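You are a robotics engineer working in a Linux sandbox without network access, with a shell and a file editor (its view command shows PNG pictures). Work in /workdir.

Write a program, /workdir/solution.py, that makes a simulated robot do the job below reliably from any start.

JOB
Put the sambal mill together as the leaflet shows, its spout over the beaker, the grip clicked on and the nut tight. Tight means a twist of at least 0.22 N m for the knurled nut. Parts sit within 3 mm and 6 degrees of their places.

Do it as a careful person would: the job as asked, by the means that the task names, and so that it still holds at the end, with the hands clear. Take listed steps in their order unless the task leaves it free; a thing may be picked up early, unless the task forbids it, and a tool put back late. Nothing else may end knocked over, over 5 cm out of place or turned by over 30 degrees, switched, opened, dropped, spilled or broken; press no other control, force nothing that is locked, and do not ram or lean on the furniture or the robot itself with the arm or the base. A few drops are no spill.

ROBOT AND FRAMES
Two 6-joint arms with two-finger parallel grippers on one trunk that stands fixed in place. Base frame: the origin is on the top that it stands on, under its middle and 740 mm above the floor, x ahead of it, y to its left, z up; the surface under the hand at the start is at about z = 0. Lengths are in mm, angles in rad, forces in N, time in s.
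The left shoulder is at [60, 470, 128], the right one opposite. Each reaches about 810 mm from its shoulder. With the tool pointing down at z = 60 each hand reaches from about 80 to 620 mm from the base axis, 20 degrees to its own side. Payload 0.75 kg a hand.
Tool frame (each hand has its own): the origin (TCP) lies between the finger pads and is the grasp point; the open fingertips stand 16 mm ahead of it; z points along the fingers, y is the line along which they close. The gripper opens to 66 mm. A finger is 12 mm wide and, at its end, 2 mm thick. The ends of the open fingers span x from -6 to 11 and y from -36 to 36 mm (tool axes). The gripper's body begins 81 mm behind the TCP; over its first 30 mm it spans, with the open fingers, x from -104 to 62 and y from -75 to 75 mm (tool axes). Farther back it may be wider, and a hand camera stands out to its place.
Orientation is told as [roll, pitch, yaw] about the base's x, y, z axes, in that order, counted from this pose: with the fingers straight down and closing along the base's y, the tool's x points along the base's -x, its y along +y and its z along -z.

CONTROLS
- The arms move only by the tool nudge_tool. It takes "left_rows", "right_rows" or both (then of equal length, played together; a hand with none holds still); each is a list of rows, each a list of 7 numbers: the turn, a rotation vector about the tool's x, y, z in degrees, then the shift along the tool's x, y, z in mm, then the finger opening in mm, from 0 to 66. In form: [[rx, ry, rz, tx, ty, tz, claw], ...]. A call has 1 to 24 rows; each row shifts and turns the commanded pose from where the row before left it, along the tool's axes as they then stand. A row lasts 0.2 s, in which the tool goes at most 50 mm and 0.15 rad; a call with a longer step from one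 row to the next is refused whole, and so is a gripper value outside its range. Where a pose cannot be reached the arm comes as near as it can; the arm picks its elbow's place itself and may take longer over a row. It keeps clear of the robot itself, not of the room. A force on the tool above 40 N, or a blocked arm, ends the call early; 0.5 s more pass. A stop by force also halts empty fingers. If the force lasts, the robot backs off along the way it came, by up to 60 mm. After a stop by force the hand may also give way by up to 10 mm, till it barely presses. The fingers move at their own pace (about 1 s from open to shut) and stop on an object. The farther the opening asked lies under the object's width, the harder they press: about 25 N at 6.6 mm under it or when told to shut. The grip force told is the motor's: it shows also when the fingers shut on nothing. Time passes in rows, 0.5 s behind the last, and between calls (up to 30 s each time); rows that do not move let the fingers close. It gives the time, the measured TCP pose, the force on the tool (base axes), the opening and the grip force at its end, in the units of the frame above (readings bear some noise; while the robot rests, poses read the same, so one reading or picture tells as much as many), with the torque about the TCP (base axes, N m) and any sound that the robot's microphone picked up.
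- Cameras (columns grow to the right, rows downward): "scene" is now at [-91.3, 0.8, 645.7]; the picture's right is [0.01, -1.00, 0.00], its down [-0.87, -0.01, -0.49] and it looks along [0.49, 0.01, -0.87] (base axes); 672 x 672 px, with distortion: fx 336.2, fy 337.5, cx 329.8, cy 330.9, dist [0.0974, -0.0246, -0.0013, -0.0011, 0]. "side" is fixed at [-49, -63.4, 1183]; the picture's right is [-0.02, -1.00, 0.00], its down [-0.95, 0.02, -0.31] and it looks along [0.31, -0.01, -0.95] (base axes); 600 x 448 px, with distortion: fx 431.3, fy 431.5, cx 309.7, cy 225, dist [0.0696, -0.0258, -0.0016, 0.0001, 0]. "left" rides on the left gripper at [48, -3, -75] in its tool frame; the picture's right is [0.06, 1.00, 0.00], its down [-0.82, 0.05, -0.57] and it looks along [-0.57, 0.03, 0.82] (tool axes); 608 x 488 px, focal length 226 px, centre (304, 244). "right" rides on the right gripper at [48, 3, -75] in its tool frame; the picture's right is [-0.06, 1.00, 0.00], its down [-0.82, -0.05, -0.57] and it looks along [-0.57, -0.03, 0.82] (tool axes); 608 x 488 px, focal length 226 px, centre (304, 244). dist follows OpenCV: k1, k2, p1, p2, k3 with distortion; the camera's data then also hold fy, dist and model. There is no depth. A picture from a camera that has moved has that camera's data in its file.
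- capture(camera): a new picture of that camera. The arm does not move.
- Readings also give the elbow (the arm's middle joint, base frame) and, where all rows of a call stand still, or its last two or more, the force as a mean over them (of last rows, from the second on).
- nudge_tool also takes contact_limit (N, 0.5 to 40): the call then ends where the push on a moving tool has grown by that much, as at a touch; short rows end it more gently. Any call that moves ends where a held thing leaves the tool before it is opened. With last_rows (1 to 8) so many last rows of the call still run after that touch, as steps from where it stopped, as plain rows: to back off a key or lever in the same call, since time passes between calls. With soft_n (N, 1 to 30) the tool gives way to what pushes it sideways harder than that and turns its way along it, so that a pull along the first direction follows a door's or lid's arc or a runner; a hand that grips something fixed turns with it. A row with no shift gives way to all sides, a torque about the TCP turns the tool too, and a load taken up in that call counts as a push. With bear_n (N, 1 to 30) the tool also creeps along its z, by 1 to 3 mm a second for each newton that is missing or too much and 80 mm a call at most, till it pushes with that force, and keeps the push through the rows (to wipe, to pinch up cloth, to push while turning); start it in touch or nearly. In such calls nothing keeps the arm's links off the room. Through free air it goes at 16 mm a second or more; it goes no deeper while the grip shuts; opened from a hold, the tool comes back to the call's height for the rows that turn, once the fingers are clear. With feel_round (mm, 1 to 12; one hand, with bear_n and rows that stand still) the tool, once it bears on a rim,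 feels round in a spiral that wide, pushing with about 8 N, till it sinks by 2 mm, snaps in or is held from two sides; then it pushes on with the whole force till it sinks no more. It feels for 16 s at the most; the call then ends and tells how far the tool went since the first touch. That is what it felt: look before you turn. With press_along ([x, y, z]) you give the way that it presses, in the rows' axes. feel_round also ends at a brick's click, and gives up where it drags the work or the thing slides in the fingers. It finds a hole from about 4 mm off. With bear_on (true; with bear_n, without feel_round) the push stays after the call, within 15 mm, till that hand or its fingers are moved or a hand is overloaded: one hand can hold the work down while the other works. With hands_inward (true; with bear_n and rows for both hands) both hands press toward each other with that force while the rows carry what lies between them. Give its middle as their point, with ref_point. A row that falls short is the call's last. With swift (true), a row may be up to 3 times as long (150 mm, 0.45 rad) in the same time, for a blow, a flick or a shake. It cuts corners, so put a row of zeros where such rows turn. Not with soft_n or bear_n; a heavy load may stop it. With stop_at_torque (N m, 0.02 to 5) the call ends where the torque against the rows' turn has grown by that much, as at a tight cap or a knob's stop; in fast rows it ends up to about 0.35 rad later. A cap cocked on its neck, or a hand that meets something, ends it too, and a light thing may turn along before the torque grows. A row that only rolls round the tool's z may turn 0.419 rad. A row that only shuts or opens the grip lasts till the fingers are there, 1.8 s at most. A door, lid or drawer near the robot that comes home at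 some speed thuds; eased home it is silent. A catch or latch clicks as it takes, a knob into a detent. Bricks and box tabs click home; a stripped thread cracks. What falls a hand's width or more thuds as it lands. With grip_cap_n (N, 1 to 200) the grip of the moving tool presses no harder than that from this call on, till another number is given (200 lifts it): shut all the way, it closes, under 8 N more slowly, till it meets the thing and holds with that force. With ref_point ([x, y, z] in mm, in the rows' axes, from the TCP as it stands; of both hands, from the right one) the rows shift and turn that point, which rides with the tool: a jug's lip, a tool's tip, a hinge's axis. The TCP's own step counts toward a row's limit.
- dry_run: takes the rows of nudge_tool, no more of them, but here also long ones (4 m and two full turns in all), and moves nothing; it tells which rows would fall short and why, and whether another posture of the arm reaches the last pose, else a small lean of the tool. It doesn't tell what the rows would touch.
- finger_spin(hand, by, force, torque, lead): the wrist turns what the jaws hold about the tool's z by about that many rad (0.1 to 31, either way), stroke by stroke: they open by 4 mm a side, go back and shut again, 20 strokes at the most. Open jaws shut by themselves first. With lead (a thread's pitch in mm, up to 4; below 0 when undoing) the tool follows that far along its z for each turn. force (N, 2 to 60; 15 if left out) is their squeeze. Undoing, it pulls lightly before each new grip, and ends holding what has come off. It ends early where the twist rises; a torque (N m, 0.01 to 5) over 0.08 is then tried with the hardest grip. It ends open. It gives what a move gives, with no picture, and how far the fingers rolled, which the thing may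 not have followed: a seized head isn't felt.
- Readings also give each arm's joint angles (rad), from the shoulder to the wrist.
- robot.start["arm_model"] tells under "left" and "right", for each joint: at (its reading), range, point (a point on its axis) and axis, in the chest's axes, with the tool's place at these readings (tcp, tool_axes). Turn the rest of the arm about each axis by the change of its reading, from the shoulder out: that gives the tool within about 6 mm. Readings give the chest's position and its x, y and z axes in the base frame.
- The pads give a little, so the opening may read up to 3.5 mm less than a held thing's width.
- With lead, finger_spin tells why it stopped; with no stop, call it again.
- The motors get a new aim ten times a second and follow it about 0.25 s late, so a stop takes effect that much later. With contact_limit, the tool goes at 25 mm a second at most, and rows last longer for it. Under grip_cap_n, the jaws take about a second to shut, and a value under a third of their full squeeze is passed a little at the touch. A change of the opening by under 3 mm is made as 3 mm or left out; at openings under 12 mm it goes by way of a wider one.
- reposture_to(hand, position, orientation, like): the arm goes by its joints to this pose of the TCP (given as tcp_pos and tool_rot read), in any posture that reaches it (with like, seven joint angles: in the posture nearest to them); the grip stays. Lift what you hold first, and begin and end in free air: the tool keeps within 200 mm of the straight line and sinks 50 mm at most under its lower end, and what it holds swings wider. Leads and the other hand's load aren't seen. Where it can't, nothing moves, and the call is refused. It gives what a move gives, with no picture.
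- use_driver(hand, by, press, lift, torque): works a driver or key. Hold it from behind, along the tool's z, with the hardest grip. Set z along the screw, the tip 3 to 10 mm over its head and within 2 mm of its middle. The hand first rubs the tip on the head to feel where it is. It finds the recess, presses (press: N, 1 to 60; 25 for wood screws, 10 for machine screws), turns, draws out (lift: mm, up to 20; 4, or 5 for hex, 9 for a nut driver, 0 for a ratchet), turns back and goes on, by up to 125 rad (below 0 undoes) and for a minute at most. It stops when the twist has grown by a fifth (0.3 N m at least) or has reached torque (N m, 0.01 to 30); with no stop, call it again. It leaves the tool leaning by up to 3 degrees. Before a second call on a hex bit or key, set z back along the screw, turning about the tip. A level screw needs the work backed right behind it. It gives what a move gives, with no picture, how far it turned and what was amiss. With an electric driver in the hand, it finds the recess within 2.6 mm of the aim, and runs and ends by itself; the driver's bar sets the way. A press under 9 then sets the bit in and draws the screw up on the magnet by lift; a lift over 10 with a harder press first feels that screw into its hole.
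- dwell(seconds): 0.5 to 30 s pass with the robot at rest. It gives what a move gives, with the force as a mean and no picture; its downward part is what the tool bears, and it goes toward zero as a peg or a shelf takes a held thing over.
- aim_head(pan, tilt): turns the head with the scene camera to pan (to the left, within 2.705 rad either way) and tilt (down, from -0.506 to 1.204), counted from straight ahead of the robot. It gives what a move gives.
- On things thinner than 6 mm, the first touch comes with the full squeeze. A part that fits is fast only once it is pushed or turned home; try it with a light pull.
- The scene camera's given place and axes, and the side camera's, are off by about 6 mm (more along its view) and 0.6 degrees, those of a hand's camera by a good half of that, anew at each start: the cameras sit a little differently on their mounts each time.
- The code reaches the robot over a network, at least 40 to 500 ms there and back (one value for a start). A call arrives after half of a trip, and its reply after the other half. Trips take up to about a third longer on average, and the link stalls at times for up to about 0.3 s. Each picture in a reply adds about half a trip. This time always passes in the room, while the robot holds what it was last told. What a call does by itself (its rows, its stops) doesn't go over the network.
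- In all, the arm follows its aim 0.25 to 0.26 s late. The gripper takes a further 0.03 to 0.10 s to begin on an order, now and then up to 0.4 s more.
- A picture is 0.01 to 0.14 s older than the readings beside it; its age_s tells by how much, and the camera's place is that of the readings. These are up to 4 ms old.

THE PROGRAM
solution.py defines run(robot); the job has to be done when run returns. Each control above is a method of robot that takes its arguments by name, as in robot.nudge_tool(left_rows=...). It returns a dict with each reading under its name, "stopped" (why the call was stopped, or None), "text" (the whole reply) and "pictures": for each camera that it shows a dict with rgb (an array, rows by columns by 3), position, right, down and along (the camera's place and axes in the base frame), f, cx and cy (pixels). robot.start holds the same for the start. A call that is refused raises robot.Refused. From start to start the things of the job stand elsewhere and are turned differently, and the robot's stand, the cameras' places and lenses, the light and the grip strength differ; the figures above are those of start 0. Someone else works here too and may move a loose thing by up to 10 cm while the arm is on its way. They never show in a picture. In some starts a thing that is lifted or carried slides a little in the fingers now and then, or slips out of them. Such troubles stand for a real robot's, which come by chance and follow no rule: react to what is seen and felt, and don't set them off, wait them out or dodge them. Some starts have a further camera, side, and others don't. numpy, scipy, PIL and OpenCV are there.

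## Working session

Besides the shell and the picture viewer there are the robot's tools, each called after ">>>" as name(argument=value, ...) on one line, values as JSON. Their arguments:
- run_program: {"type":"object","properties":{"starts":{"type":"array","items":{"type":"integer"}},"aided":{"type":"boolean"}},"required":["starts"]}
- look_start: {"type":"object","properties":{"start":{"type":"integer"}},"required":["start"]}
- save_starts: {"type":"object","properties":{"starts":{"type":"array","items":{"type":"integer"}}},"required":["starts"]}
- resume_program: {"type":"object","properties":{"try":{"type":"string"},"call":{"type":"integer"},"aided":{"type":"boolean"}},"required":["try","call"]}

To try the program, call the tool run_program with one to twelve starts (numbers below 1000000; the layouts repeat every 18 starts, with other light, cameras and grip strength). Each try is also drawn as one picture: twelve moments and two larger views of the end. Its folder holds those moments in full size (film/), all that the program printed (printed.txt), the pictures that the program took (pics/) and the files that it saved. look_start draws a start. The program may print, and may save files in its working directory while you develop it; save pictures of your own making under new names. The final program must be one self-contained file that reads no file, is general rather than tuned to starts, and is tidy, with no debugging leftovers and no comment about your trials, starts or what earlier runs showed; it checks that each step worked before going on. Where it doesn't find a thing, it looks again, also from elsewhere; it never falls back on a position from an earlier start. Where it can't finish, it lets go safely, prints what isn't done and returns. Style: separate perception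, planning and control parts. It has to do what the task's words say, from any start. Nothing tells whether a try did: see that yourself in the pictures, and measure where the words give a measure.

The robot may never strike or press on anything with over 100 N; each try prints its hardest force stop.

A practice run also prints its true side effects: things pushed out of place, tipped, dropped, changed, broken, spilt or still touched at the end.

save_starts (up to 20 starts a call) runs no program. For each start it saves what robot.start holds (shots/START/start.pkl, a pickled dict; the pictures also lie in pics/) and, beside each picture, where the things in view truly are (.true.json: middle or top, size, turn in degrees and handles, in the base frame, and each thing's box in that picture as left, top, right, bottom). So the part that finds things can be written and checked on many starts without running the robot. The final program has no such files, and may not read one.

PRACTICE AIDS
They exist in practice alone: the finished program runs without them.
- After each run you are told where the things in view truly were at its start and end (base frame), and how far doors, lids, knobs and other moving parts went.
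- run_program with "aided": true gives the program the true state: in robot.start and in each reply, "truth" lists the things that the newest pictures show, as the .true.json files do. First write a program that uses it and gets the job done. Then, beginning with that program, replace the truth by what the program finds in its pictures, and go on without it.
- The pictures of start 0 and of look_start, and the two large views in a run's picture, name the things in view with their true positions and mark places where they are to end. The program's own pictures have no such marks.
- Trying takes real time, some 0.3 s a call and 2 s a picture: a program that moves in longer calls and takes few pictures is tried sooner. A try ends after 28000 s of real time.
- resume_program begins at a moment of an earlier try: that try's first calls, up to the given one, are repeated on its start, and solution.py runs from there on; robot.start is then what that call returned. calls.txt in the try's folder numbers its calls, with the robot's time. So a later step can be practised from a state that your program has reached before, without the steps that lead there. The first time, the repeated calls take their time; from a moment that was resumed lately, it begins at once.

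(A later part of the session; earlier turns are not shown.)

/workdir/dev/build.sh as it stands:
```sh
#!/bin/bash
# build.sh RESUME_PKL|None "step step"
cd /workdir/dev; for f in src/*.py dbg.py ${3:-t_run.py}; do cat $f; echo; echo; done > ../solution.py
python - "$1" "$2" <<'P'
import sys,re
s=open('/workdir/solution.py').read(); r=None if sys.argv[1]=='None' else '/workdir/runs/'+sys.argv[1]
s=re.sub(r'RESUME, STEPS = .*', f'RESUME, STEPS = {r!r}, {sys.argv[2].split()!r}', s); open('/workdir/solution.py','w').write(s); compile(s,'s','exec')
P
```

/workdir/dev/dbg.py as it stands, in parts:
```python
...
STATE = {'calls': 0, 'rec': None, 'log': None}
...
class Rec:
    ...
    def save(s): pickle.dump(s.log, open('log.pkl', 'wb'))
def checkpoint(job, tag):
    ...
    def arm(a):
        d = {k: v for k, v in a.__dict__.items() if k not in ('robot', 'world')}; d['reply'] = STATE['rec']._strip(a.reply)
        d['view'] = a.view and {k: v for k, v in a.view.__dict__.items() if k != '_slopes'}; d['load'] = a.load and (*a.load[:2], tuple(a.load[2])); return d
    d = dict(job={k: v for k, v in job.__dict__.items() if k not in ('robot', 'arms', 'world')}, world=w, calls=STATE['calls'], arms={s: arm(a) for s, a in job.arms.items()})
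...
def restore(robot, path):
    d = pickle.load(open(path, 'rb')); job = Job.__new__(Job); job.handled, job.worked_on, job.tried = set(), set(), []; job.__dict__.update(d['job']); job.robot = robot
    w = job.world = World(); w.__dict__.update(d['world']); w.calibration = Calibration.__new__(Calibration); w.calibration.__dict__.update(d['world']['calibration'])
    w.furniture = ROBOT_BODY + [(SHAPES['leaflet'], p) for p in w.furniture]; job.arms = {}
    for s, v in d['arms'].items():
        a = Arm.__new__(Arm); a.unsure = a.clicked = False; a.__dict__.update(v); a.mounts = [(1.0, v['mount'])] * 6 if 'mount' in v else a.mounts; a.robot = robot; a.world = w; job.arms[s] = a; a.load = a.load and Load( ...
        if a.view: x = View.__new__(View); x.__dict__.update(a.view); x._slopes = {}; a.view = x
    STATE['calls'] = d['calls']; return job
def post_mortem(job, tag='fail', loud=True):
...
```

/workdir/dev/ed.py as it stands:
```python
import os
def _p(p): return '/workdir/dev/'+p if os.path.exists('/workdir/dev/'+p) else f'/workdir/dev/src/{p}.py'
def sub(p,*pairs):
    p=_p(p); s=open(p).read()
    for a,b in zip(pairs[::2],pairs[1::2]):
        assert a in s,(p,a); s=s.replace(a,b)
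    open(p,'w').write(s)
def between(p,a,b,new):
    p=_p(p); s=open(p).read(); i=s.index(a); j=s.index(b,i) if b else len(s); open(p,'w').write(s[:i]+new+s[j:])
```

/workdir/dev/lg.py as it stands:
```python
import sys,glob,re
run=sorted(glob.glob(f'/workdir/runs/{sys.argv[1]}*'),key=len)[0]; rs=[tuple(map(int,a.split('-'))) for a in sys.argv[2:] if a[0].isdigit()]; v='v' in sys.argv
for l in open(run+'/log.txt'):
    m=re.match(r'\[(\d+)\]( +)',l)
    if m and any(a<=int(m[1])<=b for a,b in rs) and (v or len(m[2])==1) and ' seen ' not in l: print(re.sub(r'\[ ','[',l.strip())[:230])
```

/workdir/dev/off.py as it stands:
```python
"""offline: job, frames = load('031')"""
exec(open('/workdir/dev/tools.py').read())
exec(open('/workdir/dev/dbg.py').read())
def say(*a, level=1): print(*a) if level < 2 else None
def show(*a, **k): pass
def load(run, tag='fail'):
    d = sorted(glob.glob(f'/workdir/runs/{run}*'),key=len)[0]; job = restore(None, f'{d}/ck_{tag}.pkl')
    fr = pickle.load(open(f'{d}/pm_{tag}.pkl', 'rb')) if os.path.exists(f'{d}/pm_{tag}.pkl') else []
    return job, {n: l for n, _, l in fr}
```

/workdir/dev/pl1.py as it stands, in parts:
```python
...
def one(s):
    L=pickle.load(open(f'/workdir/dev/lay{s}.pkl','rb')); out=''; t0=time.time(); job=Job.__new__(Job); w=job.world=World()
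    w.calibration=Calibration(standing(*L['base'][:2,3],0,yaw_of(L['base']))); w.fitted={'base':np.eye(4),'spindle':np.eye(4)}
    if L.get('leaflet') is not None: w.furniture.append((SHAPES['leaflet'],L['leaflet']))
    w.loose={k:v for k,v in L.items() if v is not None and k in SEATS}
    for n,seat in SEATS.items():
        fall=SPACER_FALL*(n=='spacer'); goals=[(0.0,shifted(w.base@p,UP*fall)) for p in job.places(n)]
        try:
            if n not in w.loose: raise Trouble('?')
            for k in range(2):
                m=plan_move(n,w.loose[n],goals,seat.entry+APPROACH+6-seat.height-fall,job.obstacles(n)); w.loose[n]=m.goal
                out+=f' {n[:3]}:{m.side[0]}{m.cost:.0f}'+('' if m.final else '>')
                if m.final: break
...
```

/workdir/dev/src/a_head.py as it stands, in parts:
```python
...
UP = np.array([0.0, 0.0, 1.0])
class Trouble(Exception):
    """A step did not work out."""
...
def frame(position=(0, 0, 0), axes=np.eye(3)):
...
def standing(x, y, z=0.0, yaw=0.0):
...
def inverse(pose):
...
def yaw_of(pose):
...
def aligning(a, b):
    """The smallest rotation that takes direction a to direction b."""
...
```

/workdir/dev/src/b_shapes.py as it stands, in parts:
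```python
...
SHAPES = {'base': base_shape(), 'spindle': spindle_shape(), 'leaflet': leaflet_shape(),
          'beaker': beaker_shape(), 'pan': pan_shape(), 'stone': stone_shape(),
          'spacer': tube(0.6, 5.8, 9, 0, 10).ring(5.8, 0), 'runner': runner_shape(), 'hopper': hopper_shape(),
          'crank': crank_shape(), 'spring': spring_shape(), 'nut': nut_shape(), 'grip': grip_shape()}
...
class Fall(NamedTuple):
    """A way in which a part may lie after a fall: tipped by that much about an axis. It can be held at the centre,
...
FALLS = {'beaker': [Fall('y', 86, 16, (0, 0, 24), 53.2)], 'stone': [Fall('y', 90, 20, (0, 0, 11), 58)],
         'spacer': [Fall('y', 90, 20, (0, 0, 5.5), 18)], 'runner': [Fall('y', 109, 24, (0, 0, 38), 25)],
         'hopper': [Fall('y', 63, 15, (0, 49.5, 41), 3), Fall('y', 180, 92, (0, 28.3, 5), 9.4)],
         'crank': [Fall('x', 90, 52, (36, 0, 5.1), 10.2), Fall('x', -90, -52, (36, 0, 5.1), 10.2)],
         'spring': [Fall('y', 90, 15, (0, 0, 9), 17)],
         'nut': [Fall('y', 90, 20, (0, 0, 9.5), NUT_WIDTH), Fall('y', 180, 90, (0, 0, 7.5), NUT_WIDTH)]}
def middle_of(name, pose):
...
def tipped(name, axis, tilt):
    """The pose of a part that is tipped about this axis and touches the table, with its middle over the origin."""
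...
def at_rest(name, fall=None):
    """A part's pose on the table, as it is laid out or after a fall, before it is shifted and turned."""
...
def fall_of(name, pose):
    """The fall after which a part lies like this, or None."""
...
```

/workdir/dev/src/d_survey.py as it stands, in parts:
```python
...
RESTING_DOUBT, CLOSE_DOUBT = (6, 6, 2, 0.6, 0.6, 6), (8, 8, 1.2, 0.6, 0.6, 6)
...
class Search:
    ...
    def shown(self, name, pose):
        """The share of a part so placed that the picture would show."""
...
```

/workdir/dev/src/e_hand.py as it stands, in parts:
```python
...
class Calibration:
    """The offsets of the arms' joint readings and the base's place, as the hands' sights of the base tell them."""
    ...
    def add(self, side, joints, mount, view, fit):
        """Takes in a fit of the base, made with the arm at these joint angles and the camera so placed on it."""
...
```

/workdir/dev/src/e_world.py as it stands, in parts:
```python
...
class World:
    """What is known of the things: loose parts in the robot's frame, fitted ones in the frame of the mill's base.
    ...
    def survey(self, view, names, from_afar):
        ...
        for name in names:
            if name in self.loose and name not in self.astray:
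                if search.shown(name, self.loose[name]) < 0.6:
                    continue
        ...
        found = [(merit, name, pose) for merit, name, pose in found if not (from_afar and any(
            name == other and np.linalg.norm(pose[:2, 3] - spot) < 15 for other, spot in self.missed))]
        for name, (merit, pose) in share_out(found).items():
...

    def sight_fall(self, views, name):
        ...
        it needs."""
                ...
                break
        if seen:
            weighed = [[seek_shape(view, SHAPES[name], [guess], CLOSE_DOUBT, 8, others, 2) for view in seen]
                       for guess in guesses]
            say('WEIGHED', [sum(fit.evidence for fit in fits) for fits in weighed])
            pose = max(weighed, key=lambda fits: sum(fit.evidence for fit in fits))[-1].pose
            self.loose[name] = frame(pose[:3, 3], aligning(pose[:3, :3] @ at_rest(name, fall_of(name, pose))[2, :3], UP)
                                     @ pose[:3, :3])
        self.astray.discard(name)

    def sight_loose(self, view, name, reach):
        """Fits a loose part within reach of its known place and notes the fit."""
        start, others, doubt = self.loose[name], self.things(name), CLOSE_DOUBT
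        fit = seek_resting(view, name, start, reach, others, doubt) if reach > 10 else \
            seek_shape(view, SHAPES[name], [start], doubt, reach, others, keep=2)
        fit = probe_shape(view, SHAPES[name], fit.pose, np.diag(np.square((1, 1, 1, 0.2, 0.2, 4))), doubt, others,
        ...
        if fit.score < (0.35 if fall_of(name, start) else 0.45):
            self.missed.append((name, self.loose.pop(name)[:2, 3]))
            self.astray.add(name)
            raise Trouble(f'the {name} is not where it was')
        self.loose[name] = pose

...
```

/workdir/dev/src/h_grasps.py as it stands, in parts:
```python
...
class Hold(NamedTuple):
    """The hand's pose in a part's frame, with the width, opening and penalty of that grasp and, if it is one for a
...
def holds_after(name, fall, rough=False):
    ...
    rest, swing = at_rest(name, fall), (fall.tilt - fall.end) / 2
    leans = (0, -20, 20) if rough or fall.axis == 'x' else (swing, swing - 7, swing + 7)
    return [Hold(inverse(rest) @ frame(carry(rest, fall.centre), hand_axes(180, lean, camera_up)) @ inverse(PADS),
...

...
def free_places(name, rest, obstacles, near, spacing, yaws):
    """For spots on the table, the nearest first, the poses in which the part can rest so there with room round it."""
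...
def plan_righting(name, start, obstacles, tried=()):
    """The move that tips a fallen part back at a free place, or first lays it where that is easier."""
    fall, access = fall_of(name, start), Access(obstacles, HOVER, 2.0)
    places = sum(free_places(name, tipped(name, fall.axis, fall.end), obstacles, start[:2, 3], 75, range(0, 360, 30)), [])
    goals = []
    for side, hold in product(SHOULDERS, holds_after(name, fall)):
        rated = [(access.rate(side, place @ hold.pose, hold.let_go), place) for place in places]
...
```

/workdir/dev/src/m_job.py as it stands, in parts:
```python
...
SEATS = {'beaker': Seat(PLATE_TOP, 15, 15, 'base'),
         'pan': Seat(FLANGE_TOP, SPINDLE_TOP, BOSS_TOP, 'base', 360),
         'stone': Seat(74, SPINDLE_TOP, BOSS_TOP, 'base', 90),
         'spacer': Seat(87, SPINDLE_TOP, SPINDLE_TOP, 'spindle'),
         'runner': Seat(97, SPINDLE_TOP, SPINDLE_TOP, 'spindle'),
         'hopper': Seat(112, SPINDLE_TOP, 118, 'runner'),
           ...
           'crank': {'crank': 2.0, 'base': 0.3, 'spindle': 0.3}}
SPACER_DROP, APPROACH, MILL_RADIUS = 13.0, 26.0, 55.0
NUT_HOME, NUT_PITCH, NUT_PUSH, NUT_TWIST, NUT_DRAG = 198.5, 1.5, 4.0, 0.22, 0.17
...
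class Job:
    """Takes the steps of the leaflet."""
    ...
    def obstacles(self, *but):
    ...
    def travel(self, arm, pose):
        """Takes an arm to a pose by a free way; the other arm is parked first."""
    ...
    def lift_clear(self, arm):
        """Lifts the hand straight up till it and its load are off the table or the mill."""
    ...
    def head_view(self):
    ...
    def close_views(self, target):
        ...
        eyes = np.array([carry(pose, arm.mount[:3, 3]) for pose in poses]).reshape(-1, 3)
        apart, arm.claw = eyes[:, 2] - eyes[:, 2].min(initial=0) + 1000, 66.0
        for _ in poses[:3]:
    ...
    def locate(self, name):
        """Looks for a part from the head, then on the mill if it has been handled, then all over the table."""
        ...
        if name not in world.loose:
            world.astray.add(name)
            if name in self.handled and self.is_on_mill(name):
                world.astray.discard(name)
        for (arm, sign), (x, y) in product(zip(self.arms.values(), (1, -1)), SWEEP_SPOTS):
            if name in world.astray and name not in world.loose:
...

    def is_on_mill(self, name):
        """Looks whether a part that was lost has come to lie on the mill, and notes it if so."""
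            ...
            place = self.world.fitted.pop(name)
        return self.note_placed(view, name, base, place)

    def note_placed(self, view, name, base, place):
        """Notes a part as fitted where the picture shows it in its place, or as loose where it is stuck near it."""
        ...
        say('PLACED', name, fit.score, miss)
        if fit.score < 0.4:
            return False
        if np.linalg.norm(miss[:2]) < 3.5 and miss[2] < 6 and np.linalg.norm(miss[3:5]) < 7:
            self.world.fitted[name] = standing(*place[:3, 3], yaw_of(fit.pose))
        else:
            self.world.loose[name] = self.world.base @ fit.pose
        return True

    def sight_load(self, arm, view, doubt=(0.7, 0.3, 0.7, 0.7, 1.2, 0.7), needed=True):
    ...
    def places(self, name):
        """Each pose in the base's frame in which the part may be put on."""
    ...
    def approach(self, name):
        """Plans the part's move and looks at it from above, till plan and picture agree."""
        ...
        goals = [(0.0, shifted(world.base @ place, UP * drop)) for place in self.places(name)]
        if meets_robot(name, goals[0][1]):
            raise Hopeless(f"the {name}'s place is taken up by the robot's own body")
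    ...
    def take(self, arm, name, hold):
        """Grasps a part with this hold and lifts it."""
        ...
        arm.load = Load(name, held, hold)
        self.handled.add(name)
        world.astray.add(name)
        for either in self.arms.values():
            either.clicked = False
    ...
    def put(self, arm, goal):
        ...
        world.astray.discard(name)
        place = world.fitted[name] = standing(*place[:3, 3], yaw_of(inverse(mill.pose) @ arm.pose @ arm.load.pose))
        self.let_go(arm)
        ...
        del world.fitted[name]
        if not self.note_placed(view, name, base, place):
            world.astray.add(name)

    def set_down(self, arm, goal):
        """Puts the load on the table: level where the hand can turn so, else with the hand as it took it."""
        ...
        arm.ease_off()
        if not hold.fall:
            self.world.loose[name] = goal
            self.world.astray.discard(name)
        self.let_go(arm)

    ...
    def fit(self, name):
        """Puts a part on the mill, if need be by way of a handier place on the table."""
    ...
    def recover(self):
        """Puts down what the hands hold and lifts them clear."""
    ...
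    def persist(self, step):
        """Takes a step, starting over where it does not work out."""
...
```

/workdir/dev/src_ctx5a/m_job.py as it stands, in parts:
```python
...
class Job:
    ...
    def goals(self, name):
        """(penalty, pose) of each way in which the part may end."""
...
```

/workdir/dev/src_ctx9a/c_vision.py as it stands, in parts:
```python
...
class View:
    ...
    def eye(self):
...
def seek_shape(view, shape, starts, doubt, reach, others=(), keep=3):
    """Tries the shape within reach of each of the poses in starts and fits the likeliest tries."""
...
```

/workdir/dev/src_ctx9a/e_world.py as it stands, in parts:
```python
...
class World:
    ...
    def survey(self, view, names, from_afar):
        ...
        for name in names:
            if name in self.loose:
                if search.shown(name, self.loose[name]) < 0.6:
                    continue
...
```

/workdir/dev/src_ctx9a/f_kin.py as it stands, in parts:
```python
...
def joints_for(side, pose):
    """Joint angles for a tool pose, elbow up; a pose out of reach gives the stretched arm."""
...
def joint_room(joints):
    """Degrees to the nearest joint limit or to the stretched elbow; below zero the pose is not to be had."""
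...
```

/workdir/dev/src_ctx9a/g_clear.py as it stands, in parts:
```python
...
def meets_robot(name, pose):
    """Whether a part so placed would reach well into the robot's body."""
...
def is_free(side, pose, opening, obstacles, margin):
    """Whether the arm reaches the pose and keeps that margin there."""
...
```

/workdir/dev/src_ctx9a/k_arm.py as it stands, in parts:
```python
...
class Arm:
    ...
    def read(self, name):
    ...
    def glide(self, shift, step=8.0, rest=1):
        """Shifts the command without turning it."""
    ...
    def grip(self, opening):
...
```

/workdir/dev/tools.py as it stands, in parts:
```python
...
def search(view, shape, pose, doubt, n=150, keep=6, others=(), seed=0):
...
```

```bash
cd /workdir/dev; python - <<'E'
from ed import *
sub('e_world',
'''            if name in self.loose and name not in self.astray:
                if search.shown(name, self.loose[name]) < 0.6:''','''            if name in self.loose:
                if name in self.astray or search.shown(name, self.loose[name]) < 0.6:''',
'''            self.missed.append((name, self.loose.pop(name)[:2, 3]))
            self.astray.add(name)
''','''            del self.loose[name]
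''',
"np.linalg.norm(pose[:2, 3] - spot) < 15","np.linalg.norm(middle_of(name, pose)[:2] - spot) < 15")
between('e_world',"        if seen:\n","    def sight_loose(",'''        weighed = [[seek_shape(view, SHAPES[name], [guess], CLOSE_DOUBT, 8, others, 2) for view in seen]
                   for guess in guesses]
        say('WEIGHED', [sum(fit.evidence for fit in fits) for fits in weighed])
        if weighed:
            fits = max(weighed, key=lambda fits: sum(fit.evidence for fit in fits))
            if np.mean([fit.score for fit in fits]) < 0.42:
                self.missed.append((name, middle_of(name, self.loose.pop(name))[:2]))
                raise Trouble(f'the {name} is not where it seemed to be')
            pose = fits[0].pose
            level = aligning(pose[:3, :3] @ at_rest(name, fall_of(name, pose))[2, :3], UP)
            self.loose[name] = frame(pose[:3, 3], level @ pose[:3, :3])

''')
sub('m_job',
"apart, arm.claw = eyes[:, 2] - eyes[:, 2].min(initial=0) + 1000, 66.0","apart, arm.claw = eyes[:, 2] + 1000, 66.0",
'''        self.handled.add(name)
        world.astray.add(name)
''','''        self.handled.add(name)
''',
'''        if meets_robot(name, goals[0][1]):''','''        world.astray.add(name)
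        if meets_robot(name, goals[0][1]):''',
'''        if not hold.fall:
            self.world.loose[name] = goal
''','''        self.world.loose[name] = goal
        if not hold.fall:
''',
'''        world.astray.discard(name)
        place = world.fitted[name] = standing(''','''        place = world.fitted[name] = standing(''',
'''        if not self.note_placed(view, name, base, place):
            world.astray.add(name)
''','''        self.note_placed(view, name, base, place)
''',
'''            self.world.loose[name] = self.world.base @ fit.pose
        return True''','''            self.world.loose[name] = self.world.base @ fit.pose
        self.world.astray.discard(name)
        return True''',
'''            if name in self.handled and self.is_on_mill(name):
                world.astray.discard(name)
''','''            if name in self.handled:
                self.seek_on_mill(name)
''',
'''    def is_on_mill(self, name):''','''    def seek_on_mill(self, name):''',
'''        return self.note_placed(view, name, base, place)
''','''        self.note_placed(view, name, base, place)
''',
'''        if fit.score < 0.4:
            return False
''','''        if fit.score < 0.4:
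            self.world.astray.add(name)
            return
''',
'''        self.world.astray.discard(name)
        return True''','''        self.world.astray.discard(name)''')
sub('dbg.py',"w = job.world = World(); w.__dict__","w = job.world = World(); w.__dict__")
sub('dbg.py',"d['load'] = a.load and (*a.load[:2], tuple(a.load[2]))","d['load'] = a.load and (*a.load[:2], (*a.load[2][:4], a.load[2][4] and tuple(a.load[2][4])))",
"Hold(*a.load[2]))","Hold(*a.load[2][:4], *[f and Fall(*f) for f in a.load[2][4:]]))")
sub('pl1.py',"SPACER_FALL","SPACER_DROP")
E
cat > pl2.py <<'E'
exec(open('/workdir/dev/off.py').read())
from multiprocessing import Pool
def say(*a,**k): pass
def one(s):
    L=pickle.load(open(f'/workdir/dev/lay{s}.pkl','rb')); out=''; t0=time.time(); job=Job.__new__(Job); w=job.world=World(); rng=np.random.default_rng(s)
    w.calibration=Calibration(standing(*L['base'][:2,3],0,yaw_of(L['base']))); w.fitted={'base':np.eye(4),'spindle':np.eye(4)}
    if L.get('leaflet') is not None: w.furniture.append((SHAPES['leaflet'],L['leaflet']))
    w.loose={k:v for k,v in L.items() if v is not None and k in SEATS}
    for n,seat in SEATS.items():
        for f in FALLS.get(n,()) if n in w.loose else ():
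            p=standing(*w.loose[n][:2,3],0,rng.uniform(0,360))@at_rest(n,f); out+=f' {n[:3]}{f.tilt}:'
            try:
                for k in range(3):
                    m=plan_righting(n,p,job.obstacles(n)); p=m.goal; out+=f'{m.side[0]}{m.cost:.0f}'
                    if abs(p[2,:3]@at_rest(n,f)[2,:3])<0.99: break
                    out+='>'
            except Trouble as e: out+='FAIL' if 'neither' in str(e) else 'NOPLACE'
        w.fitted[n]=job.places(n)[0]; w.loose.pop(n,None)
    print(s,'%.0fs'%(time.time()-t0),out,flush=True)
if __name__=='__main__': Pool(2).map(one,list(map(int,sys.argv[1:])) or range(18),1)
E
time python pl2.py 0 1 2 3 5 6 7 8
```

```text
1 137s  bea86:l2 sto90:l1 spa90:l0 run109:r3 hop63:r0 hop180:r1 cra90:r0 cra-90:r0 spr90:r1 nut90:FAIL nut180:r5
0 161s  bea86:l1 sto90:l2 spa90:l1 run109:r2 hop63:r1 hop180:r2 cra90:r0 cra-90:r0 spr90:l4>l1 nut90:r0 nut180:r1
3 138s  bea86:l1 sto90:l1 spa90:l1 run109:FAIL hop63:r1>r0 hop180:r1 cra90:r1 cra-90:r0 spr90:l1 nut90:r1 nut180:r1
2 177s  bea86:l1 sto90:r2>r1 spa90:l3>l1 run109:r3 hop63:r1 hop180:r1 cra90:r1 cra-90:FAIL spr90:l1>l1 nut90:r3 nut180:r2>r1
5 163s  bea86:l1 sto90:l1 spa90:l2>l1 run109:r1 hop63:r1 hop180:r0 cra90:r1 cra-90:r2 spr90:l3 nut90:r5 nut180:r3
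6 154s  bea86:l0 sto90:l2 spa90:l2 run109:r3 hop63:r1 hop180:r4 cra90:r0 cra-90:r0 spr90:l1 nut90:r1 nut180:r2
Still running in the background as job /tmp/bash_jobs.1000/fc889937e550 (pid 9291).
```

```bash
cd /workdir/dev; kill -- -$(cat /tmp/bash_jobs.1000/fc889937e550/pid) 2>/dev/null; python - <<'E'
from ed import *
sub('h_grasps',"leans = (0, -20, 20) if rough","leans = (0, -20, 20, -40, 40) if rough",
'''    places = sum(free_places(name, tipped(name, fall.axis, fall.end), obstacles, start[:2, 3], 75, range(0, 360, 30)), [])
    goals = []
''','''    spots = free_places(name, tipped(name, fall.axis, fall.end), obstacles, start[:2, 3], 75, range(0, 360, 30))
    places, goals = sum(islice(spots, 16), []), []
''')
E
cat > t_tip.py <<'E'
RESUME, STEPS = None, []
KEYS={'stone':'bed stone','runner':'runner','grip':'crank grip','crank':'crank arm'}
def run(robot):
    robot = Rec(robot); STATE['quiet'] = 1
    job = Job(robot); job.persist(job.get_bearings); w = job.world; out = []
    rng = np.random.default_rng(int(abs(robot.start['left_tcp_pos'][0]) * 100))
    def truth(name):
        for n, _, r in robot.log[::-1]:
            t = [x for x in r.get('truth') or [] if KEYS.get(name, name) in x['name']]
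            if t: return t[0]
    def tip(name):
        job.locate(name)
        move = job.approach(name); arm = job.arms[move.side]
        job.take(arm, name, move.hold); ob = job.obstacles()
        fall = FALLS[name][rng.integers(len(FALLS[name]))]
        spots = [p[0][:2, 3] for p in islice(free_places(name, np.eye(4), ob, arm.pose[:2, 3], 25, (0,)), 150)]
        low = cKDTree(ob.points[ob.points[:, 2] < 120, :2]); spots = sorted(spots, key=lambda s: -min(low.query(s)[0], 110))[:40]
        for k in range(6000):
            tilt = fall.tilt + rng.uniform(-25, 5) * np.sign(fall.tilt)
            pose = standing(*spots[rng.integers(len(spots))], rng.uniform(10, 30 + k / 30), rng.uniform(0, 360)) @ tipped(name, fall.axis, tilt) @ standing(0, 0, 0, rng.uniform(0, 360) * (name != 'crank'))
            hand = pose @ inverse(arm.load.pose)
            if abs(hand[2, 1]) < (0.95 if name == 'crank' else 0.3) and joint_room(joints_for(arm.side, hand)) > 8 and is_free(arm.side, hand, 66, ob, 12): break
        else: raise Trouble('no tipping pose')
        job.travel(arm, hand); arm.load = None; arm.grip(66.0); arm.glide(-40 * arm.pose[:3, 2]); job.lift_clear(arm); job.head_view()
    def right(name):
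        for _ in range(5):
            job.locate(name); f = fall_of(name, w.loose[name]); t = truth(name)
            out[-1] += f" {t['tilt']}/{f.tilt if f else 0}"; say('SEEN', name, t, f, middle_of(name, w.loose[name]))
            if not f: return
            move = job.approach(name); arm = job.arms[move.side]
            job.take(arm, name, move.hold); job.set_down(arm, move.goal)
        raise Trouble('still tipped')
    for name in ['spring', 'spacer', 'runner', 'crank', 'beaker', 'nut', 'hopper', 'stone']:
        out.append(f"{name}@{STATE['calls']}:"); w.fitted['runner'] = frame(UP * 97)
        if name != 'crank': del w.fitted['runner']
        for phase in (tip, right):
            for attempt in range(1 if phase is tip else 4):
                try:
                    job.recover(); phase(name); break
                except (Trouble, robot.Refused) as e:
                    out[-1] += f" [{STATE['calls']} {str(e)[4:40]}]"; post_mortem(job, f"t{STATE['calls']}", False)
            if 'runner' in w.fitted and phase is right: del w.fitted['runner']
        w.astray.discard(name); job.tried.clear(); robot.save()
    print('\n'.join(out))
E
./build.sh None "" t_tip.py
```

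```text
(no output)
```

>>> run_program(starts=[0,1,5,6,7,8], aided=true)

```text
start 0: the program ran to its end; ended at 966 s after 499 calls; force stops 0; side effects: none; picture: runs/045_start0/film.png
truly, at the start (base frame, mm): steel beaker middle [452.0, 362.0, 23.0], turned 81.0 degrees; spouted catch pan middle [360.0, 222.0, 14.0], turned 98.0 degrees; grooved bed stone middle [136.0, 192.0, 11.0], turned 44.0 degrees; brass spacer middle [237.0, 312.0, 5.0], turned 137.0 degrees; runner stone middle [242.0, -116.0, 40.0], turned -6.0 degrees; mill hopper middle [394.0, -116.0, 23.0], turned 91.0 degrees; crank arm middle [367.0, -318.0, 18.0], turned -66.0 degrees; pressure spring middle [522.0, 126.0, 9.0], turned -74.0 degrees; knurled nut middle [182.0, -227.0, 8.0], turned -113.0 degrees; wooden crank grip middle [456.0, 21.0, 14.0], turned 23.0 degrees; leaflet middle [625.0, -262.0, 133.0], turned -91.0 degrees
truly, at the end (base frame, mm): steel beaker middle [100.0, 282.0, 23.0], turned -136.0 degrees; spouted catch pan middle [360.0, 222.0, 14.0], turned 98.0 degrees; grooved bed stone middle [155.0, 69.0, 11.0], turned 16.0 degrees; brass spacer middle [212.0, 274.0, 5.0], turned -2.0 degrees; runner stone middle [120.0, -112.0, 40.0], turned 76.0 degrees; mill hopper middle [430.0, -113.0, 23.0], turned 113.0 degrees; crank arm middle [284.0, -292.0, 18.0], turned -121.0 degrees; pressure spring middle [60.0, 128.0, 9.0], turned -92.0 degrees; knurled nut middle [190.0, -225.0, 8.0], turned -113.0 degrees; wooden crank grip middle [456.0, 21.0, 14.0], turned 23.0 degrees
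spring@25: [62 spring is not where it seemed to be] 90/90 0/0
spacer@112: 90/90 180/0
runner@190: 108/109 0/0
crank@269: 90/90 0/0
beaker@348: 0/86 [380 her arm can get at the beaker] 0/86 [383 her arm can get at the beaker] 0/86 [386 her arm can get at the beaker] 0/86 [389 her arm can get at the beaker]
nut@389: [408 ipping pose] 0/0
hopper@429: 0/0
stone@465: 0/0

start 1: the program ran to its end; ended at 912 s after 479 calls; force stops 0; side effects: none; picture: runs/045_start1/film.png
truly, at the start (base frame, mm): steel beaker middle [305.0, 412.0, 23.0], turned 167.0 degrees; spouted catch pan middle [415.0, 110.0, 14.0], turned 44.0 degrees; grooved bed stone middle [108.0, 255.0, 11.0], turned -142.0 degrees; brass spacer middle [255.0, 196.0, 5.0], turned -107.0 degrees; runner stone middle [240.0, -268.0, 40.0], turned -62.0 degrees; mill hopper middle [374.0, -276.0, 23.0], turned -96.0 degrees; crank arm middle [258.0, -380.0, 18.0], turned -122.0 degrees; pressure spring middle [276.0, -141.0, 9.0], turned -43.0 degrees; knurled nut middle [423.0, -21.0, 8.0], turned 50.0 degrees; wooden crank grip middle [350.0, -142.0, 14.0], turned -76.0 degrees; leaflet middle [577.0, -265.0, 133.0], turned -90.0 degrees; tomato middle [536.0, 285.0, 25.0], turned -10.0 degrees
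truly, at the end (base frame, mm): steel beaker middle [126.0, 126.0, 23.0], turned 91.0 degrees; spouted catch pan middle [415.0, 110.0, 14.0], turned 44.0 degrees; grooved bed stone middle [139.0, 203.0, 11.0], turned -140.0 degrees; brass spacer middle [304.0, 234.0, 5.0], turned 6.0 degrees; runner stone middle [109.0, -177.0, 40.0], turned -63.0 degrees; mill hopper middle [312.0, -281.0, 23.0], turned -87.0 degrees; crank arm middle [191.0, -330.0, 18.0], turned 156.0 degrees; pressure spring middle [202.0, -179.0, 9.0], turned -45.0 degrees; knurled nut middle [422.0, 310.0, 8.0], turned 21.0 degrees; wooden crank grip middle [350.0, -142.0, 14.0], turned -76.0 degrees; leaflet middle [577.0, -265.0, 133.0], turned -90.0 degrees; tomato middle [536.0, 285.0, 25.0], turned -10.0 degrees
spring@26: 90/90 90/90 0/0
spacer@149: 0/0
runner@183: 109/109 0/0
crank@261: 0/0
beaker@296: 86/86 0/0
nut@374: 0/0
hopper@415: 0/0
stone@447: [471 stone has slipped out of the fingers] 0/0

start 5: the program ran to its end; ended at 1784 s after 959 calls; force stops 0; side effects: none; picture: runs/045_start5/film.png
truly, at the start (base frame, mm): steel beaker middle [320.0, 423.0, 23.0], turned -179.0 degrees; spouted catch pan middle [402.0, 174.0, 14.0], turned -126.0 degrees; grooved bed stone middle [180.0, 363.0, 11.0], turned 73.0 degrees; brass spacer middle [82.0, 115.0, 5.0], turned 81.0 degrees; runner stone middle [166.0, -150.0, 40.0], turned 83.0 degrees; mill hopper middle [289.0, -212.0, 23.0], turned 156.0 degrees; crank arm middle [58.0, -284.0, 18.0], turned -153.0 degrees; pressure spring middle [48.0, 65.0, 9.0], turned -97.0 degrees; knurled nut middle [406.0, -202.0, 8.0], turned -60.0 degrees; wooden crank grip middle [171.0, -277.0, 14.0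], turned 44.0 degrees; tomato middle [536.0, 335.0, 25.0], turned -10.0 degrees; leaflet middle [572.0, -252.0, 133.0], turned -89.0 degrees
truly, at the end (base frame, mm): steel beaker middle [47.0, 197.0, 23.0], turned 85.0 degrees; spouted catch pan middle [402.0, 174.0, 14.0], turned -126.0 degrees; grooved bed stone middle [274.0, 197.0, 11.0], turned -57.0 degrees; brass spacer middle [348.0, 294.0, 5.0], turned 136.0 degrees; runner stone middle [159.0, 214.0, 40.0], turned 57.0 degrees; mill hopper middle [291.0, -124.0, 23.0], turned 174.0 degrees; crank arm middle [76.0, -151.0, 18.0], turned -111.0 degrees; pressure spring middle [106.0, 2.0, 9.0], turned -107.0 degrees; knurled nut middle [199.0, -101.0, 8.0], turned 131.0 degrees; wooden crank grip middle [171.0, -277.0, 14.0], turned 44.0 degrees; tomato middle [536.0, 335.0, 25.0], turned -10.0 degrees; enamel plate middle [561.0, 390.0, 8.0], turned -90.0 degrees; tomato middle [541.0, 450.0, 24.0], turned -90.0 degrees; tomato middle [586.0, 390.0, 25.0], turned -50.0 degrees; leaflet middle [573.0, -253.0, 133.0], turned -89.0 degrees
spring@24: [34 spring is not where it was] 0/0
spacer@42: 0/0
runner@74: 108/109 0/0
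crank@150: 0/0
beaker@187: 86/86 0/0
nut@264: 180/180 179/180 180/180 180/180 178/180 [512 l tipped] 180/180 180/180 180/180 90/90 0/0
hopper@702: 180/180 [757 right arm was held up] 180/180 180/180 [874 hopper is not where it seemed to be] 0/0
stone@881: 90/90 0/0

start 6: the program ran to its end; ended at 1009 s after 483 calls; force stops 0; side effects: none; picture: runs/045_start6/film.png
truly, at the start (base frame, mm): steel beaker middle [144.0, 241.0, 23.0], turned -92.0 degrees; spouted catch pan middle [426.0, 147.0, 14.0], turned 47.0 degrees; grooved bed stone middle [277.0, 263.0, 11.0], turned 93.0 degrees; brass spacer middle [375.0, 301.0, 5.0], turned 9.0 degrees; runner stone middle [216.0, -354.0, 40.0], turned -74.0 degrees; mill hopper middle [356.0, -158.0, 23.0], turned 172.0 degrees; crank arm middle [124.0, -158.0, 18.0], turned 149.0 degrees; pressure spring middle [489.0, 324.0, 9.0], turned 15.0 degrees; knurled nut middle [230.0, -233.0, 8.0], turned -58.0 degrees; wooden crank grip middle [460.0, -259.0, 14.0], turned 33.0 degrees; leaflet middle [611.0, -268.0, 133.0], turned -89.0 degrees; tomato middle [591.0, 450.0, 24.0], turned -90.0 degrees; tomato middle [586.0, 335.0, 25.0], turned -10.0 degrees
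truly, at the end (base frame, mm): steel beaker middle [143.0, 57.0, 23.0], turned 41.0 degrees; spouted catch pan middle [426.0, 147.0, 14.0], turned 47.0 degrees; grooved bed stone middle [133.0, 202.0, 11.0], turned 172.0 degrees; brass spacer middle [156.0, 113.0, 5.0], turned 16.0 degrees; runner stone middle [156.0, -260.0, 40.0], turned -99.0 degrees; mill hopper middle [366.0, -197.0, 23.0], turned -127.0 degrees; crank arm middle [70.0, -136.0, 18.0], turned 28.0 degrees; pressure spring middle [215.0, 206.0, 9.0], turned -140.0 degrees; knurled nut middle [236.0, -249.0, 8.0], turned -78.0 degrees; wooden crank grip middle [460.0, -259.0, 14.0], turned 33.0 degrees; leaflet middle [611.0, -268.0, 133.0], turned -89.0 degrees
spring@24: 90/90 180/0
spacer@101: 180/0
runner@138: 108/109 0/0
crank@217: 0/0
beaker@253: 86/86 0/0
nut@332: [353 ipping pose] 0/0
hopper@373: 0/0
stone@403: 90/90 180/0

start 7: the program ran to its end; ended at 988 s after 443 calls; force stops 0; side effects: none; picture: runs/045_start7/film.png
truly, at the start (base frame, mm): steel beaker middle [151.0, 129.0, 23.0], turned -70.0 degrees; spouted catch pan middle [464.0, 26.0, 14.0], turned 6.0 degrees; grooved bed stone middle [54.0, 100.0, 11.0], turned -170.0 degrees; brass spacer middle [470.0, 198.0, 5.0], turned 71.0 degrees; runner stone middle [91.0, -145.0, 40.0], turned -87.0 degrees; mill hopper middle [307.0, -233.0, 23.0], turned -136.0 degrees; crank arm middle [61.0, -303.0, 18.0], turned 67.0 degrees; pressure spring middle [357.0, 100.0, 9.0], turned -119.0 degrees; knurled nut middle [406.0, -356.0, 8.0], turned -43.0 degrees; wooden crank grip middle [245.0, -114.0, 14.0], turned -96.0 degrees; leaflet middle [559.0, -291.0, 133.0], turned -89.0 degrees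; tomato middle [541.0, 400.0, 24.0], turned -90.0 degrees; tomato middle [536.0, 285.0, 25.0], turned -10.0 degrees; enamel plate middle [561.0, 340.0, 8.0], turned -90.0 degrees; tomato middle [586.0, 340.0, 25.0], turned -50.0 degrees
truly, at the end (base frame, mm): steel beaker middle [200.0, 124.0, 23.0], turned -77.0 degrees; spouted catch pan middle [464.0, 26.0, 14.0], turned 6.0 degrees; grooved bed stone middle [51.0, 108.0, 11.0], turned -170.0 degrees; brass spacer middle [369.0, 138.0, 5.0], turned -179.0 degrees; runner stone middle [151.0, -182.0, 40.0], turned 28.0 degrees; mill hopper middle [263.0, -270.0, 23.0], turned 48.0 degrees; crank arm middle [74.0, -312.0, 18.0], turned -140.0 degrees; pressure spring middle [355.0, 281.0, 9.0], turned -36.0 degrees; knurled nut middle [422.0, -296.0, 8.0], turned -51.0 degrees; wooden crank grip middle [245.0, -114.0, 14.0], turned -96.0 degrees; leaflet middle [559.0, -291.0, 133.0], turned -89.0 degrees
spring@26: 90/90 [72 spring is not where it was] 90/90 180/0
spacer@131: 0/0
runner@164: 109/109 0/0
crank@244: 0/0
beaker@276: 85/86 0/0
nut@355: [365 nut is not where it was] 0/0
hopper@375: [396 ipping pose] 0/0
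stone@417: [435 stone has slipped out of the fingers] 0/0

start 8: the program ran to its end; ended at 1364 s after 656 calls; force stops 0; side effects: none; picture: runs/045_start8/film.png
truly, at the start (base frame, mm): steel beaker middle [484.0, 325.0, 23.0], turned 108.0 degrees; spouted catch pan middle [458.0, 160.0, 14.0], turned -176.0 degrees; grooved bed stone middle [174.0, 8.0, 11.0], turned -31.0 degrees; brass spacer middle [293.0, 266.0, 5.0], turned -154.0 degrees; runner stone middle [324.0, -197.0, 40.0], turned 12.0 degrees; mill hopper middle [454.0, -195.0, 23.0], turned -166.0 degrees; crank arm middle [188.0, -252.0, 18.0], turned 42.0 degrees; pressure spring middle [528.0, 30.0, 9.0], turned -143.0 degrees; knurled nut middle [378.0, -338.0, 8.0], turned 25.0 degrees; wooden crank grip middle [498.0, -76.0, 14.0], turned -12.0 degrees; leaflet middle [668.0, -251.0, 133.0], turned -87.0 degrees
truly, at the end (base frame, mm): steel beaker middle [214.0, -176.0, 23.0], turned 39.0 degrees; spouted catch pan middle [458.0, 162.0, 14.0], turned -176.0 degrees; grooved bed stone middle [135.0, 125.0, 11.0], turned -19.0 degrees; brass spacer middle [259.0, 218.0, 5.0], turned 113.0 degrees; runner stone middle [81.0, 212.0, 40.0], turned -128.0 degrees; mill hopper middle [473.0, 53.0, 28.0], turned 21.0 degrees; crank arm middle [295.0, -288.0, 18.0], turned -125.0 degrees; pressure spring middle [276.0, 121.0, 9.0], turned -1.0 degrees; knurled nut middle [66.0, -175.0, 8.0], turned 52.0 degrees; wooden crank grip middle [472.0, -7.0, 14.0], turned -79.0 degrees
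spring@24: 90/90 90/90 90/90 [170 spring is not where it was] 90/90 0/0
spacer@222: 180/0
runner@256: 108/109 0/0
crank@336: 0/0
beaker@371: 86/86 0/0
nut@454: 90/90 0/0
hopper@535: 9/0
stone@573: 90/90 180/0
```

```bash
cd /workdir/dev; python lg.py 045_start0 372-383 | cut -c1-220; python sh.py 045_start0 376-380 size=240 cols=6; cp ../v/a.png ../v/b.png; grep -h -A1 "FALL" ../runs/045*/log.txt | grep -c FALL; python lg.py 045_start5 300-345 | cut -c1-200;  python lg.py 045_start5 735-760 | cut -c1-200
```

```text
[380] WEIGHED []
[380] SEEN beaker {'name': 'steel beaker', 'centre': [100.0, 282.0, 23.0], 'size': [56.0, 56.0, 45.0], 'yaw': -136.0, 'tilt': 0, 'foot_top_z': [0.0, 45.0]} Fall(axis='y', tilt=86, end=16, centre=(0, 0, 24), width=53.2) [
[380] CHECKPOINT t380 380
[380] right:2461 > approach:2021 > plan_righting:1445 > plan_move:1431 Trouble('neither arm can get at the beaker')
[380] Traceback (most recent call last):
[383] WEIGHED []
[383] SEEN beaker {'name': 'steel beaker', 'centre': [100.0, 282.0, 23.0], 'size': [56.0, 56.0, 45.0], 'yaw': -136.0, 'tilt': 0, 'foot_top_z': [0.0, 45.0]} Fall(axis='y', tilt=86, end=16, centre=(0, 0, 24), width=53.2) [
[383] CHECKPOINT t383 383
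[383] right:2461 > approach:2021 > plan_righting:1445 > plan_move:1431 Trouble('neither arm can get at the beaker')
[383] Traceback (most recent call last):
178
[301] FALL nut [0.92 0.54 0.77] [139.76 72.2 139.68]
[301] WEIGHED [441.86 74.31 499.1 440.93 99.72 500.86 446.14 121. 498.67]
[301] SEEN nut {'name': 'knurled nut', 'centre': [409.0, -314.0, 8.0], 'size': [34.0, 34.0, 15.0], 'yaw': -25.0, 'tilt': 180, 'foot_top_z': [0.0, 15.0]} Fall(axis='y', tilt=180, end=90, centre=(0, 0, 
[301] plan nut right 2.68 False [23.77 18.4 108.09 0. 53.52 23.69] [28.78 18.93 106.24 0. 54.83 118.78] (33.6, 53.6, 0.0) Fall(axis='y', tilt=180, end=90, centre=(0, 0, 7.5), width=33.6)
[303] part nut 0.81 412.95 [0.3 -2.1 3.16 0. 0. 0. ] [0.11 0.1 0.61]
[306] part nut 0.84 472.50 [0.12 0.85 0. 0. 0. 0. ] [0.16 0.08 0.41]
[314] at [0.04 0.14 0.62] [-0.29 0.73 0.26]
[315] width 32.90 33.00
[318] held nut 0.77 494.71 [1.03 0.13 -1.83 -0.52 -1.37 0.02]
[340] FALL nut [0.96 0.46 0.84] [170.96 38.28 183.16]
[342] FALL nut [0.82 0.56 0.79] [126.35 82.67 156.58]
[344] FALL nut [0.9 0.56 0.82] [138.94 80.33 158.93]
[344] WEIGHED [420.91 99.4 492.95 419.66 121.05 498.78 424.35 103.13 495.38]
[344] SEEN nut {'name': 'knurled nut', 'centre': [404.0, -274.0, 8.0], 'size': [34.0, 34.0, 15.0], 'yaw': -116.0, 'tilt': 179, 'foot_top_z': [0.0, 16.0]} Fall(axis='y', tilt=180, end=90, centre=(0, 0,
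[344] plan nut right 2.77 False [29.3 20.27 105.02 0. 54.71 29.33] [44.9 33.98 80.38 0. 65.64 -105.1 ] (33.6, 53.6, 0.0) Fall(axis='y', tilt=180, end=90, centre=(0, 0, 7.5), width=33.6)
[736] FALL hopper [0.22 0.29 0.63] [-104.11 -16.25 371.54]
[738] FALL hopper [0.24 0.31 0.61] [-85.51 9.57 373.13]
[740] FALL hopper [0.24 0.23 0.57] [-63.7 -49.02 326.54]
[740] WEIGHED [-307.97 -392.73 1072.09 -404.18 -460.17 1069.66 -362.54 -297.39 1069.52]
[740] SEEN hopper {'name': 'mill hopper', 'centre': [423.0, -48.0, 23.0], 'size': [102.0, 102.0, 46.0], 'yaw': -91.0, 'tilt': 180, 'foot_top_z': [0.0, 46.0]} Fall(axis='y', tilt=180, end=92, centre=(0
[740] plan hopper right 2.22 False [56.95 42.89 60.4 -18.21 66.58 -117.24] [38.88 25.31 91.28 19.61 71.91 61.34] (9.4, 29.4, 0.3) Fall(axis='y', tilt=180, end=92, centre=(0, 28.3, 5), width=9.4)
[743] part hopper 0.73 1045.81 [-0.28 0.44 0.27 0. 0. 0. ] [0.09 0.09 0.26]
[746] part hopper 0.76 1187.84 [0.65 -0.86 -0.02 0. 0. 0. ] [0.07 0.06 0.16]
[752] at [-0.24 1.73 0.12] [-0.32 -0.11 0.71]
[753] width 9.20 32.90
[756] held hopper 0.61 1183.83 [0.35 -0.52 -0.75 1.55 -0.14 -0.02]
[757] TEXT stopped in row 8 (right hand): the arm was blocked (hand on something outside); the commanded pose is now the measured one | stops so far: 1 / stopped in row 8 (right hand): the arm was blo
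[757] CHECKPOINT t757 757
[757] right:2462 > set_down:2183 > travel:1851 > route:1855 > go:1673 Trouble('the right arm was held up')
[757] Traceback (most recent call last):Traceback (most recent call last):
  File "/workdir/dev/sh.py", line 16, in <module>
    tile([draw(f,**o) for f in sel],'/workdir/v/a.png',cols)
    ~~~~^^^^^^^^^^^^^^^^^^^^^^^^^^^^^^^^^^^^^^^^^^^^^^^^^^^^
  File "/workdir/dev/tools.py", line 30, in tile
    w = max(i.width for i in ims); h = max(i.height for i in ims)
ValueError: max() iterable argument is empty
```

View /workdir/v/a.png

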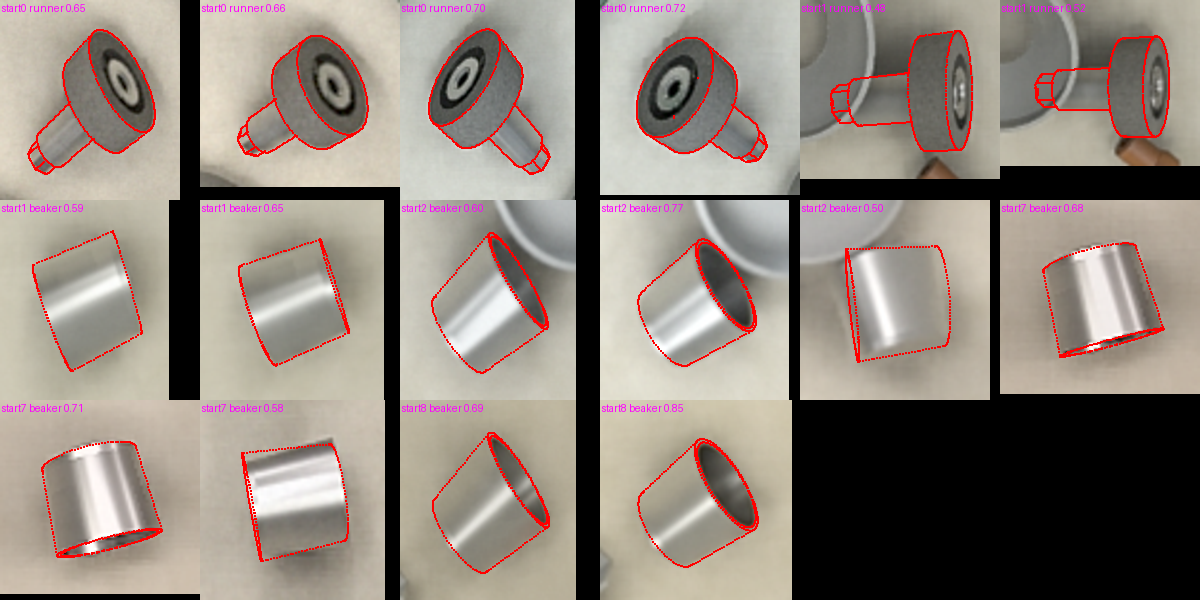

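```bash
cd /workdir/dev; grep -E "^\[(3[67][0-9]|380)\]" ../runs/045_start0/log.txt | grep -E "seen beaker|SEEN" | sed 's/{.*}//' | cut -c1-200; python - <<'E'
import pickle,re,numpy as np
L=pickle.load(open('/workdir/runs/045_start5/log.pkl','rb'))
txt=open('/workdir/runs/045_start5/log.txt').read()
for l in txt.split('\n'):
    if ' plan nut' in l or ' plan hopper' in l: print(l[:135])
def tr(a,b,key,st=1):
    for i in range(a,b,st):
        n,kw,r=L[i]; t=[x for x in r.get('truth') or [] if key in x['name']]
        print(i,n[:5],[(x['centre'],x['tilt']) for x in t], r.get('right_tcp_pos'), r.get('right_gripper_width'), r.get('right_contact_force'))
tr(756,760,'hopper')
E
python lg.py 045_start5 345-390 | grep -E "plan|width|FALL" | cut -c1-120
```

```text
[380]   seen beaker 0.48 [687.44 -14.78 24.16]
[380] SEEN beaker  Fall(axis='y', tilt=86, end=16, centre=(0, 0, 24), width=53.2) [686.53 -37.71 25.64]
[269] plan nut right 1.38 True [ 25.56 21.4 108.11 37.72 44.68 89.73] [ 59.44 22.29 63.8 14.87 70.02 146.95] (33.6, 52, 0.0) None
[301] plan nut right 2.68 False [ 23.77 18.4 108.09 0. 53.52 23.69] [ 28.78 18.93 106.24 0. 54.83 118.78] (33.6, 53.6, 0.0) Fall(axis='
[344] plan nut right 2.77 False [ 29.3 20.27 105.02 0. 54.71 29.33] [ 44.9 33.98 80.38 0. 65.64 -105.1 ] (33.6, 53.6, 0.0) Fall(axis='y
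[389] plan nut right 3.07 False [ 44.7 34.92 79.58 0. 65.5 -135.46] [ 48.65 41.72 66.24 0. 72.04 -41.35] (33.6, 53.6, 0.0) Fall(axis='y
[432] plan nut right 3.17 False [ 48.76 41.01 68.41 -0. 70.58 -131.19] [ 48.65 41.72 66.24 0. 72.04 -41.35] (33.6, 53.6, 0.0) Fall(axis
[474] plan nut right 3.50 False [ 54.71 34.07 83.58 -20.65 52.34 65.98] [ 60.89 35.24 80.59 -21.96 66.13 100.21] (33.6, 53.6, 0.3) Fall
[523] plan nut right 2.18 False [53.13 35.89 77.7 -0. 66.41 53.1 ] [ 52.49 34.76 78.98 0. 66.26 112.49] (33.6, 44.6, 0.0) Fall(axis='y'
[568] plan nut right 2.21 False [ 53.41 35.37 78.7 -0. 65.93 -126.66] [ 53.08 35.15 78.26 0. 66.58 -66.92] (33.6, 44.6, 0.0) Fall(axis=
[613] plan nut right 5.07 False [ 42.53 57.59 45.05 25.6 105.69 -136.77] [ 92.98 24.5 115.83 -61.66 63.4 -45.47] (33.6, 53.6, 1.0) Fall
[658] plan nut right 2.00 False [ 55.83 26.99 96.36 23.93 74.45 -133.81] [ 88.98 21.13 115.52 -53.15 56.73 -55.18] (33.6, 53.6, 1.0) Fa
[706] plan hopper right 1.21 True [ 23.39 5.01 131.87 48.46 60.29 52.1 ] [ 57.65 14.98 91.57 37.89 50.74 113.69] (3, 20, 0.6) None
[740] plan hopper right 2.22 False [ 56.95 42.89 60.4 -18.21 66.58 -117.24] [38.88 25.31 91.28 19.61 71.91 61.34] (9.4, 29.4, 0.3) Fall
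[786] plan hopper right 1.04 False [ 51.34 36.04 70.02 0. 73.93 -128.66] [ 52.93 24.59 89.58 0. 65.83 -67.07] (9.4, 29.4, 0.0) Fall(axi
[828] plan hopper right 1.71 False [44.44 43.24 65.74 25.14 98.49 41.88] [ 69.06 28.46 97.27 -52.81 74.45 123.68] (9.4, 29.4, 0.3) Fall
756 captu [([419.0, -51.0, 47.0], 179)] None None None
757 nudge [([384.0, -79.0, 47.0], 172)] [396.9, -55.1, 76.7] 9.1 [-6.7, -10.0, -1.1]
758 nudge [([385.0, -79.0, 47.0], 172)] [397.3, -55.1, 76.6] 9.1 [-6.0, -10.4, -1.5]
759 nudge [([371.0, -76.0, 101.0], 162)] [371.9, -112.8, 118.9] 9.1 [8.6, 9.3, -0.5]
[358] width 32.90 33.30
[384] FALL nut [0.95 0.42 0.86] [169.26 28.03 192.27]
[386] FALL nut [0.88 0.53 0.83] [133.93 71.75 159.6 ]
[389] FALL nut [0.88 0.53 0.79] [134.55 71.78 147.13]
[389] SEEN nut {'name': 'knurled nut', 'centre': [406.0, -126.0, 8.0], 'size': [34.0, 34.0, 15.0], 'yaw': 34.0, 'tilt': 
[389] plan nut right 3.07 False [44.7 34.92 79.58 0. 65.5 -135.46] [48.65 41.72 66.24 0. 72.04 -41.35] (33.6, 53.6, 0.0)
```

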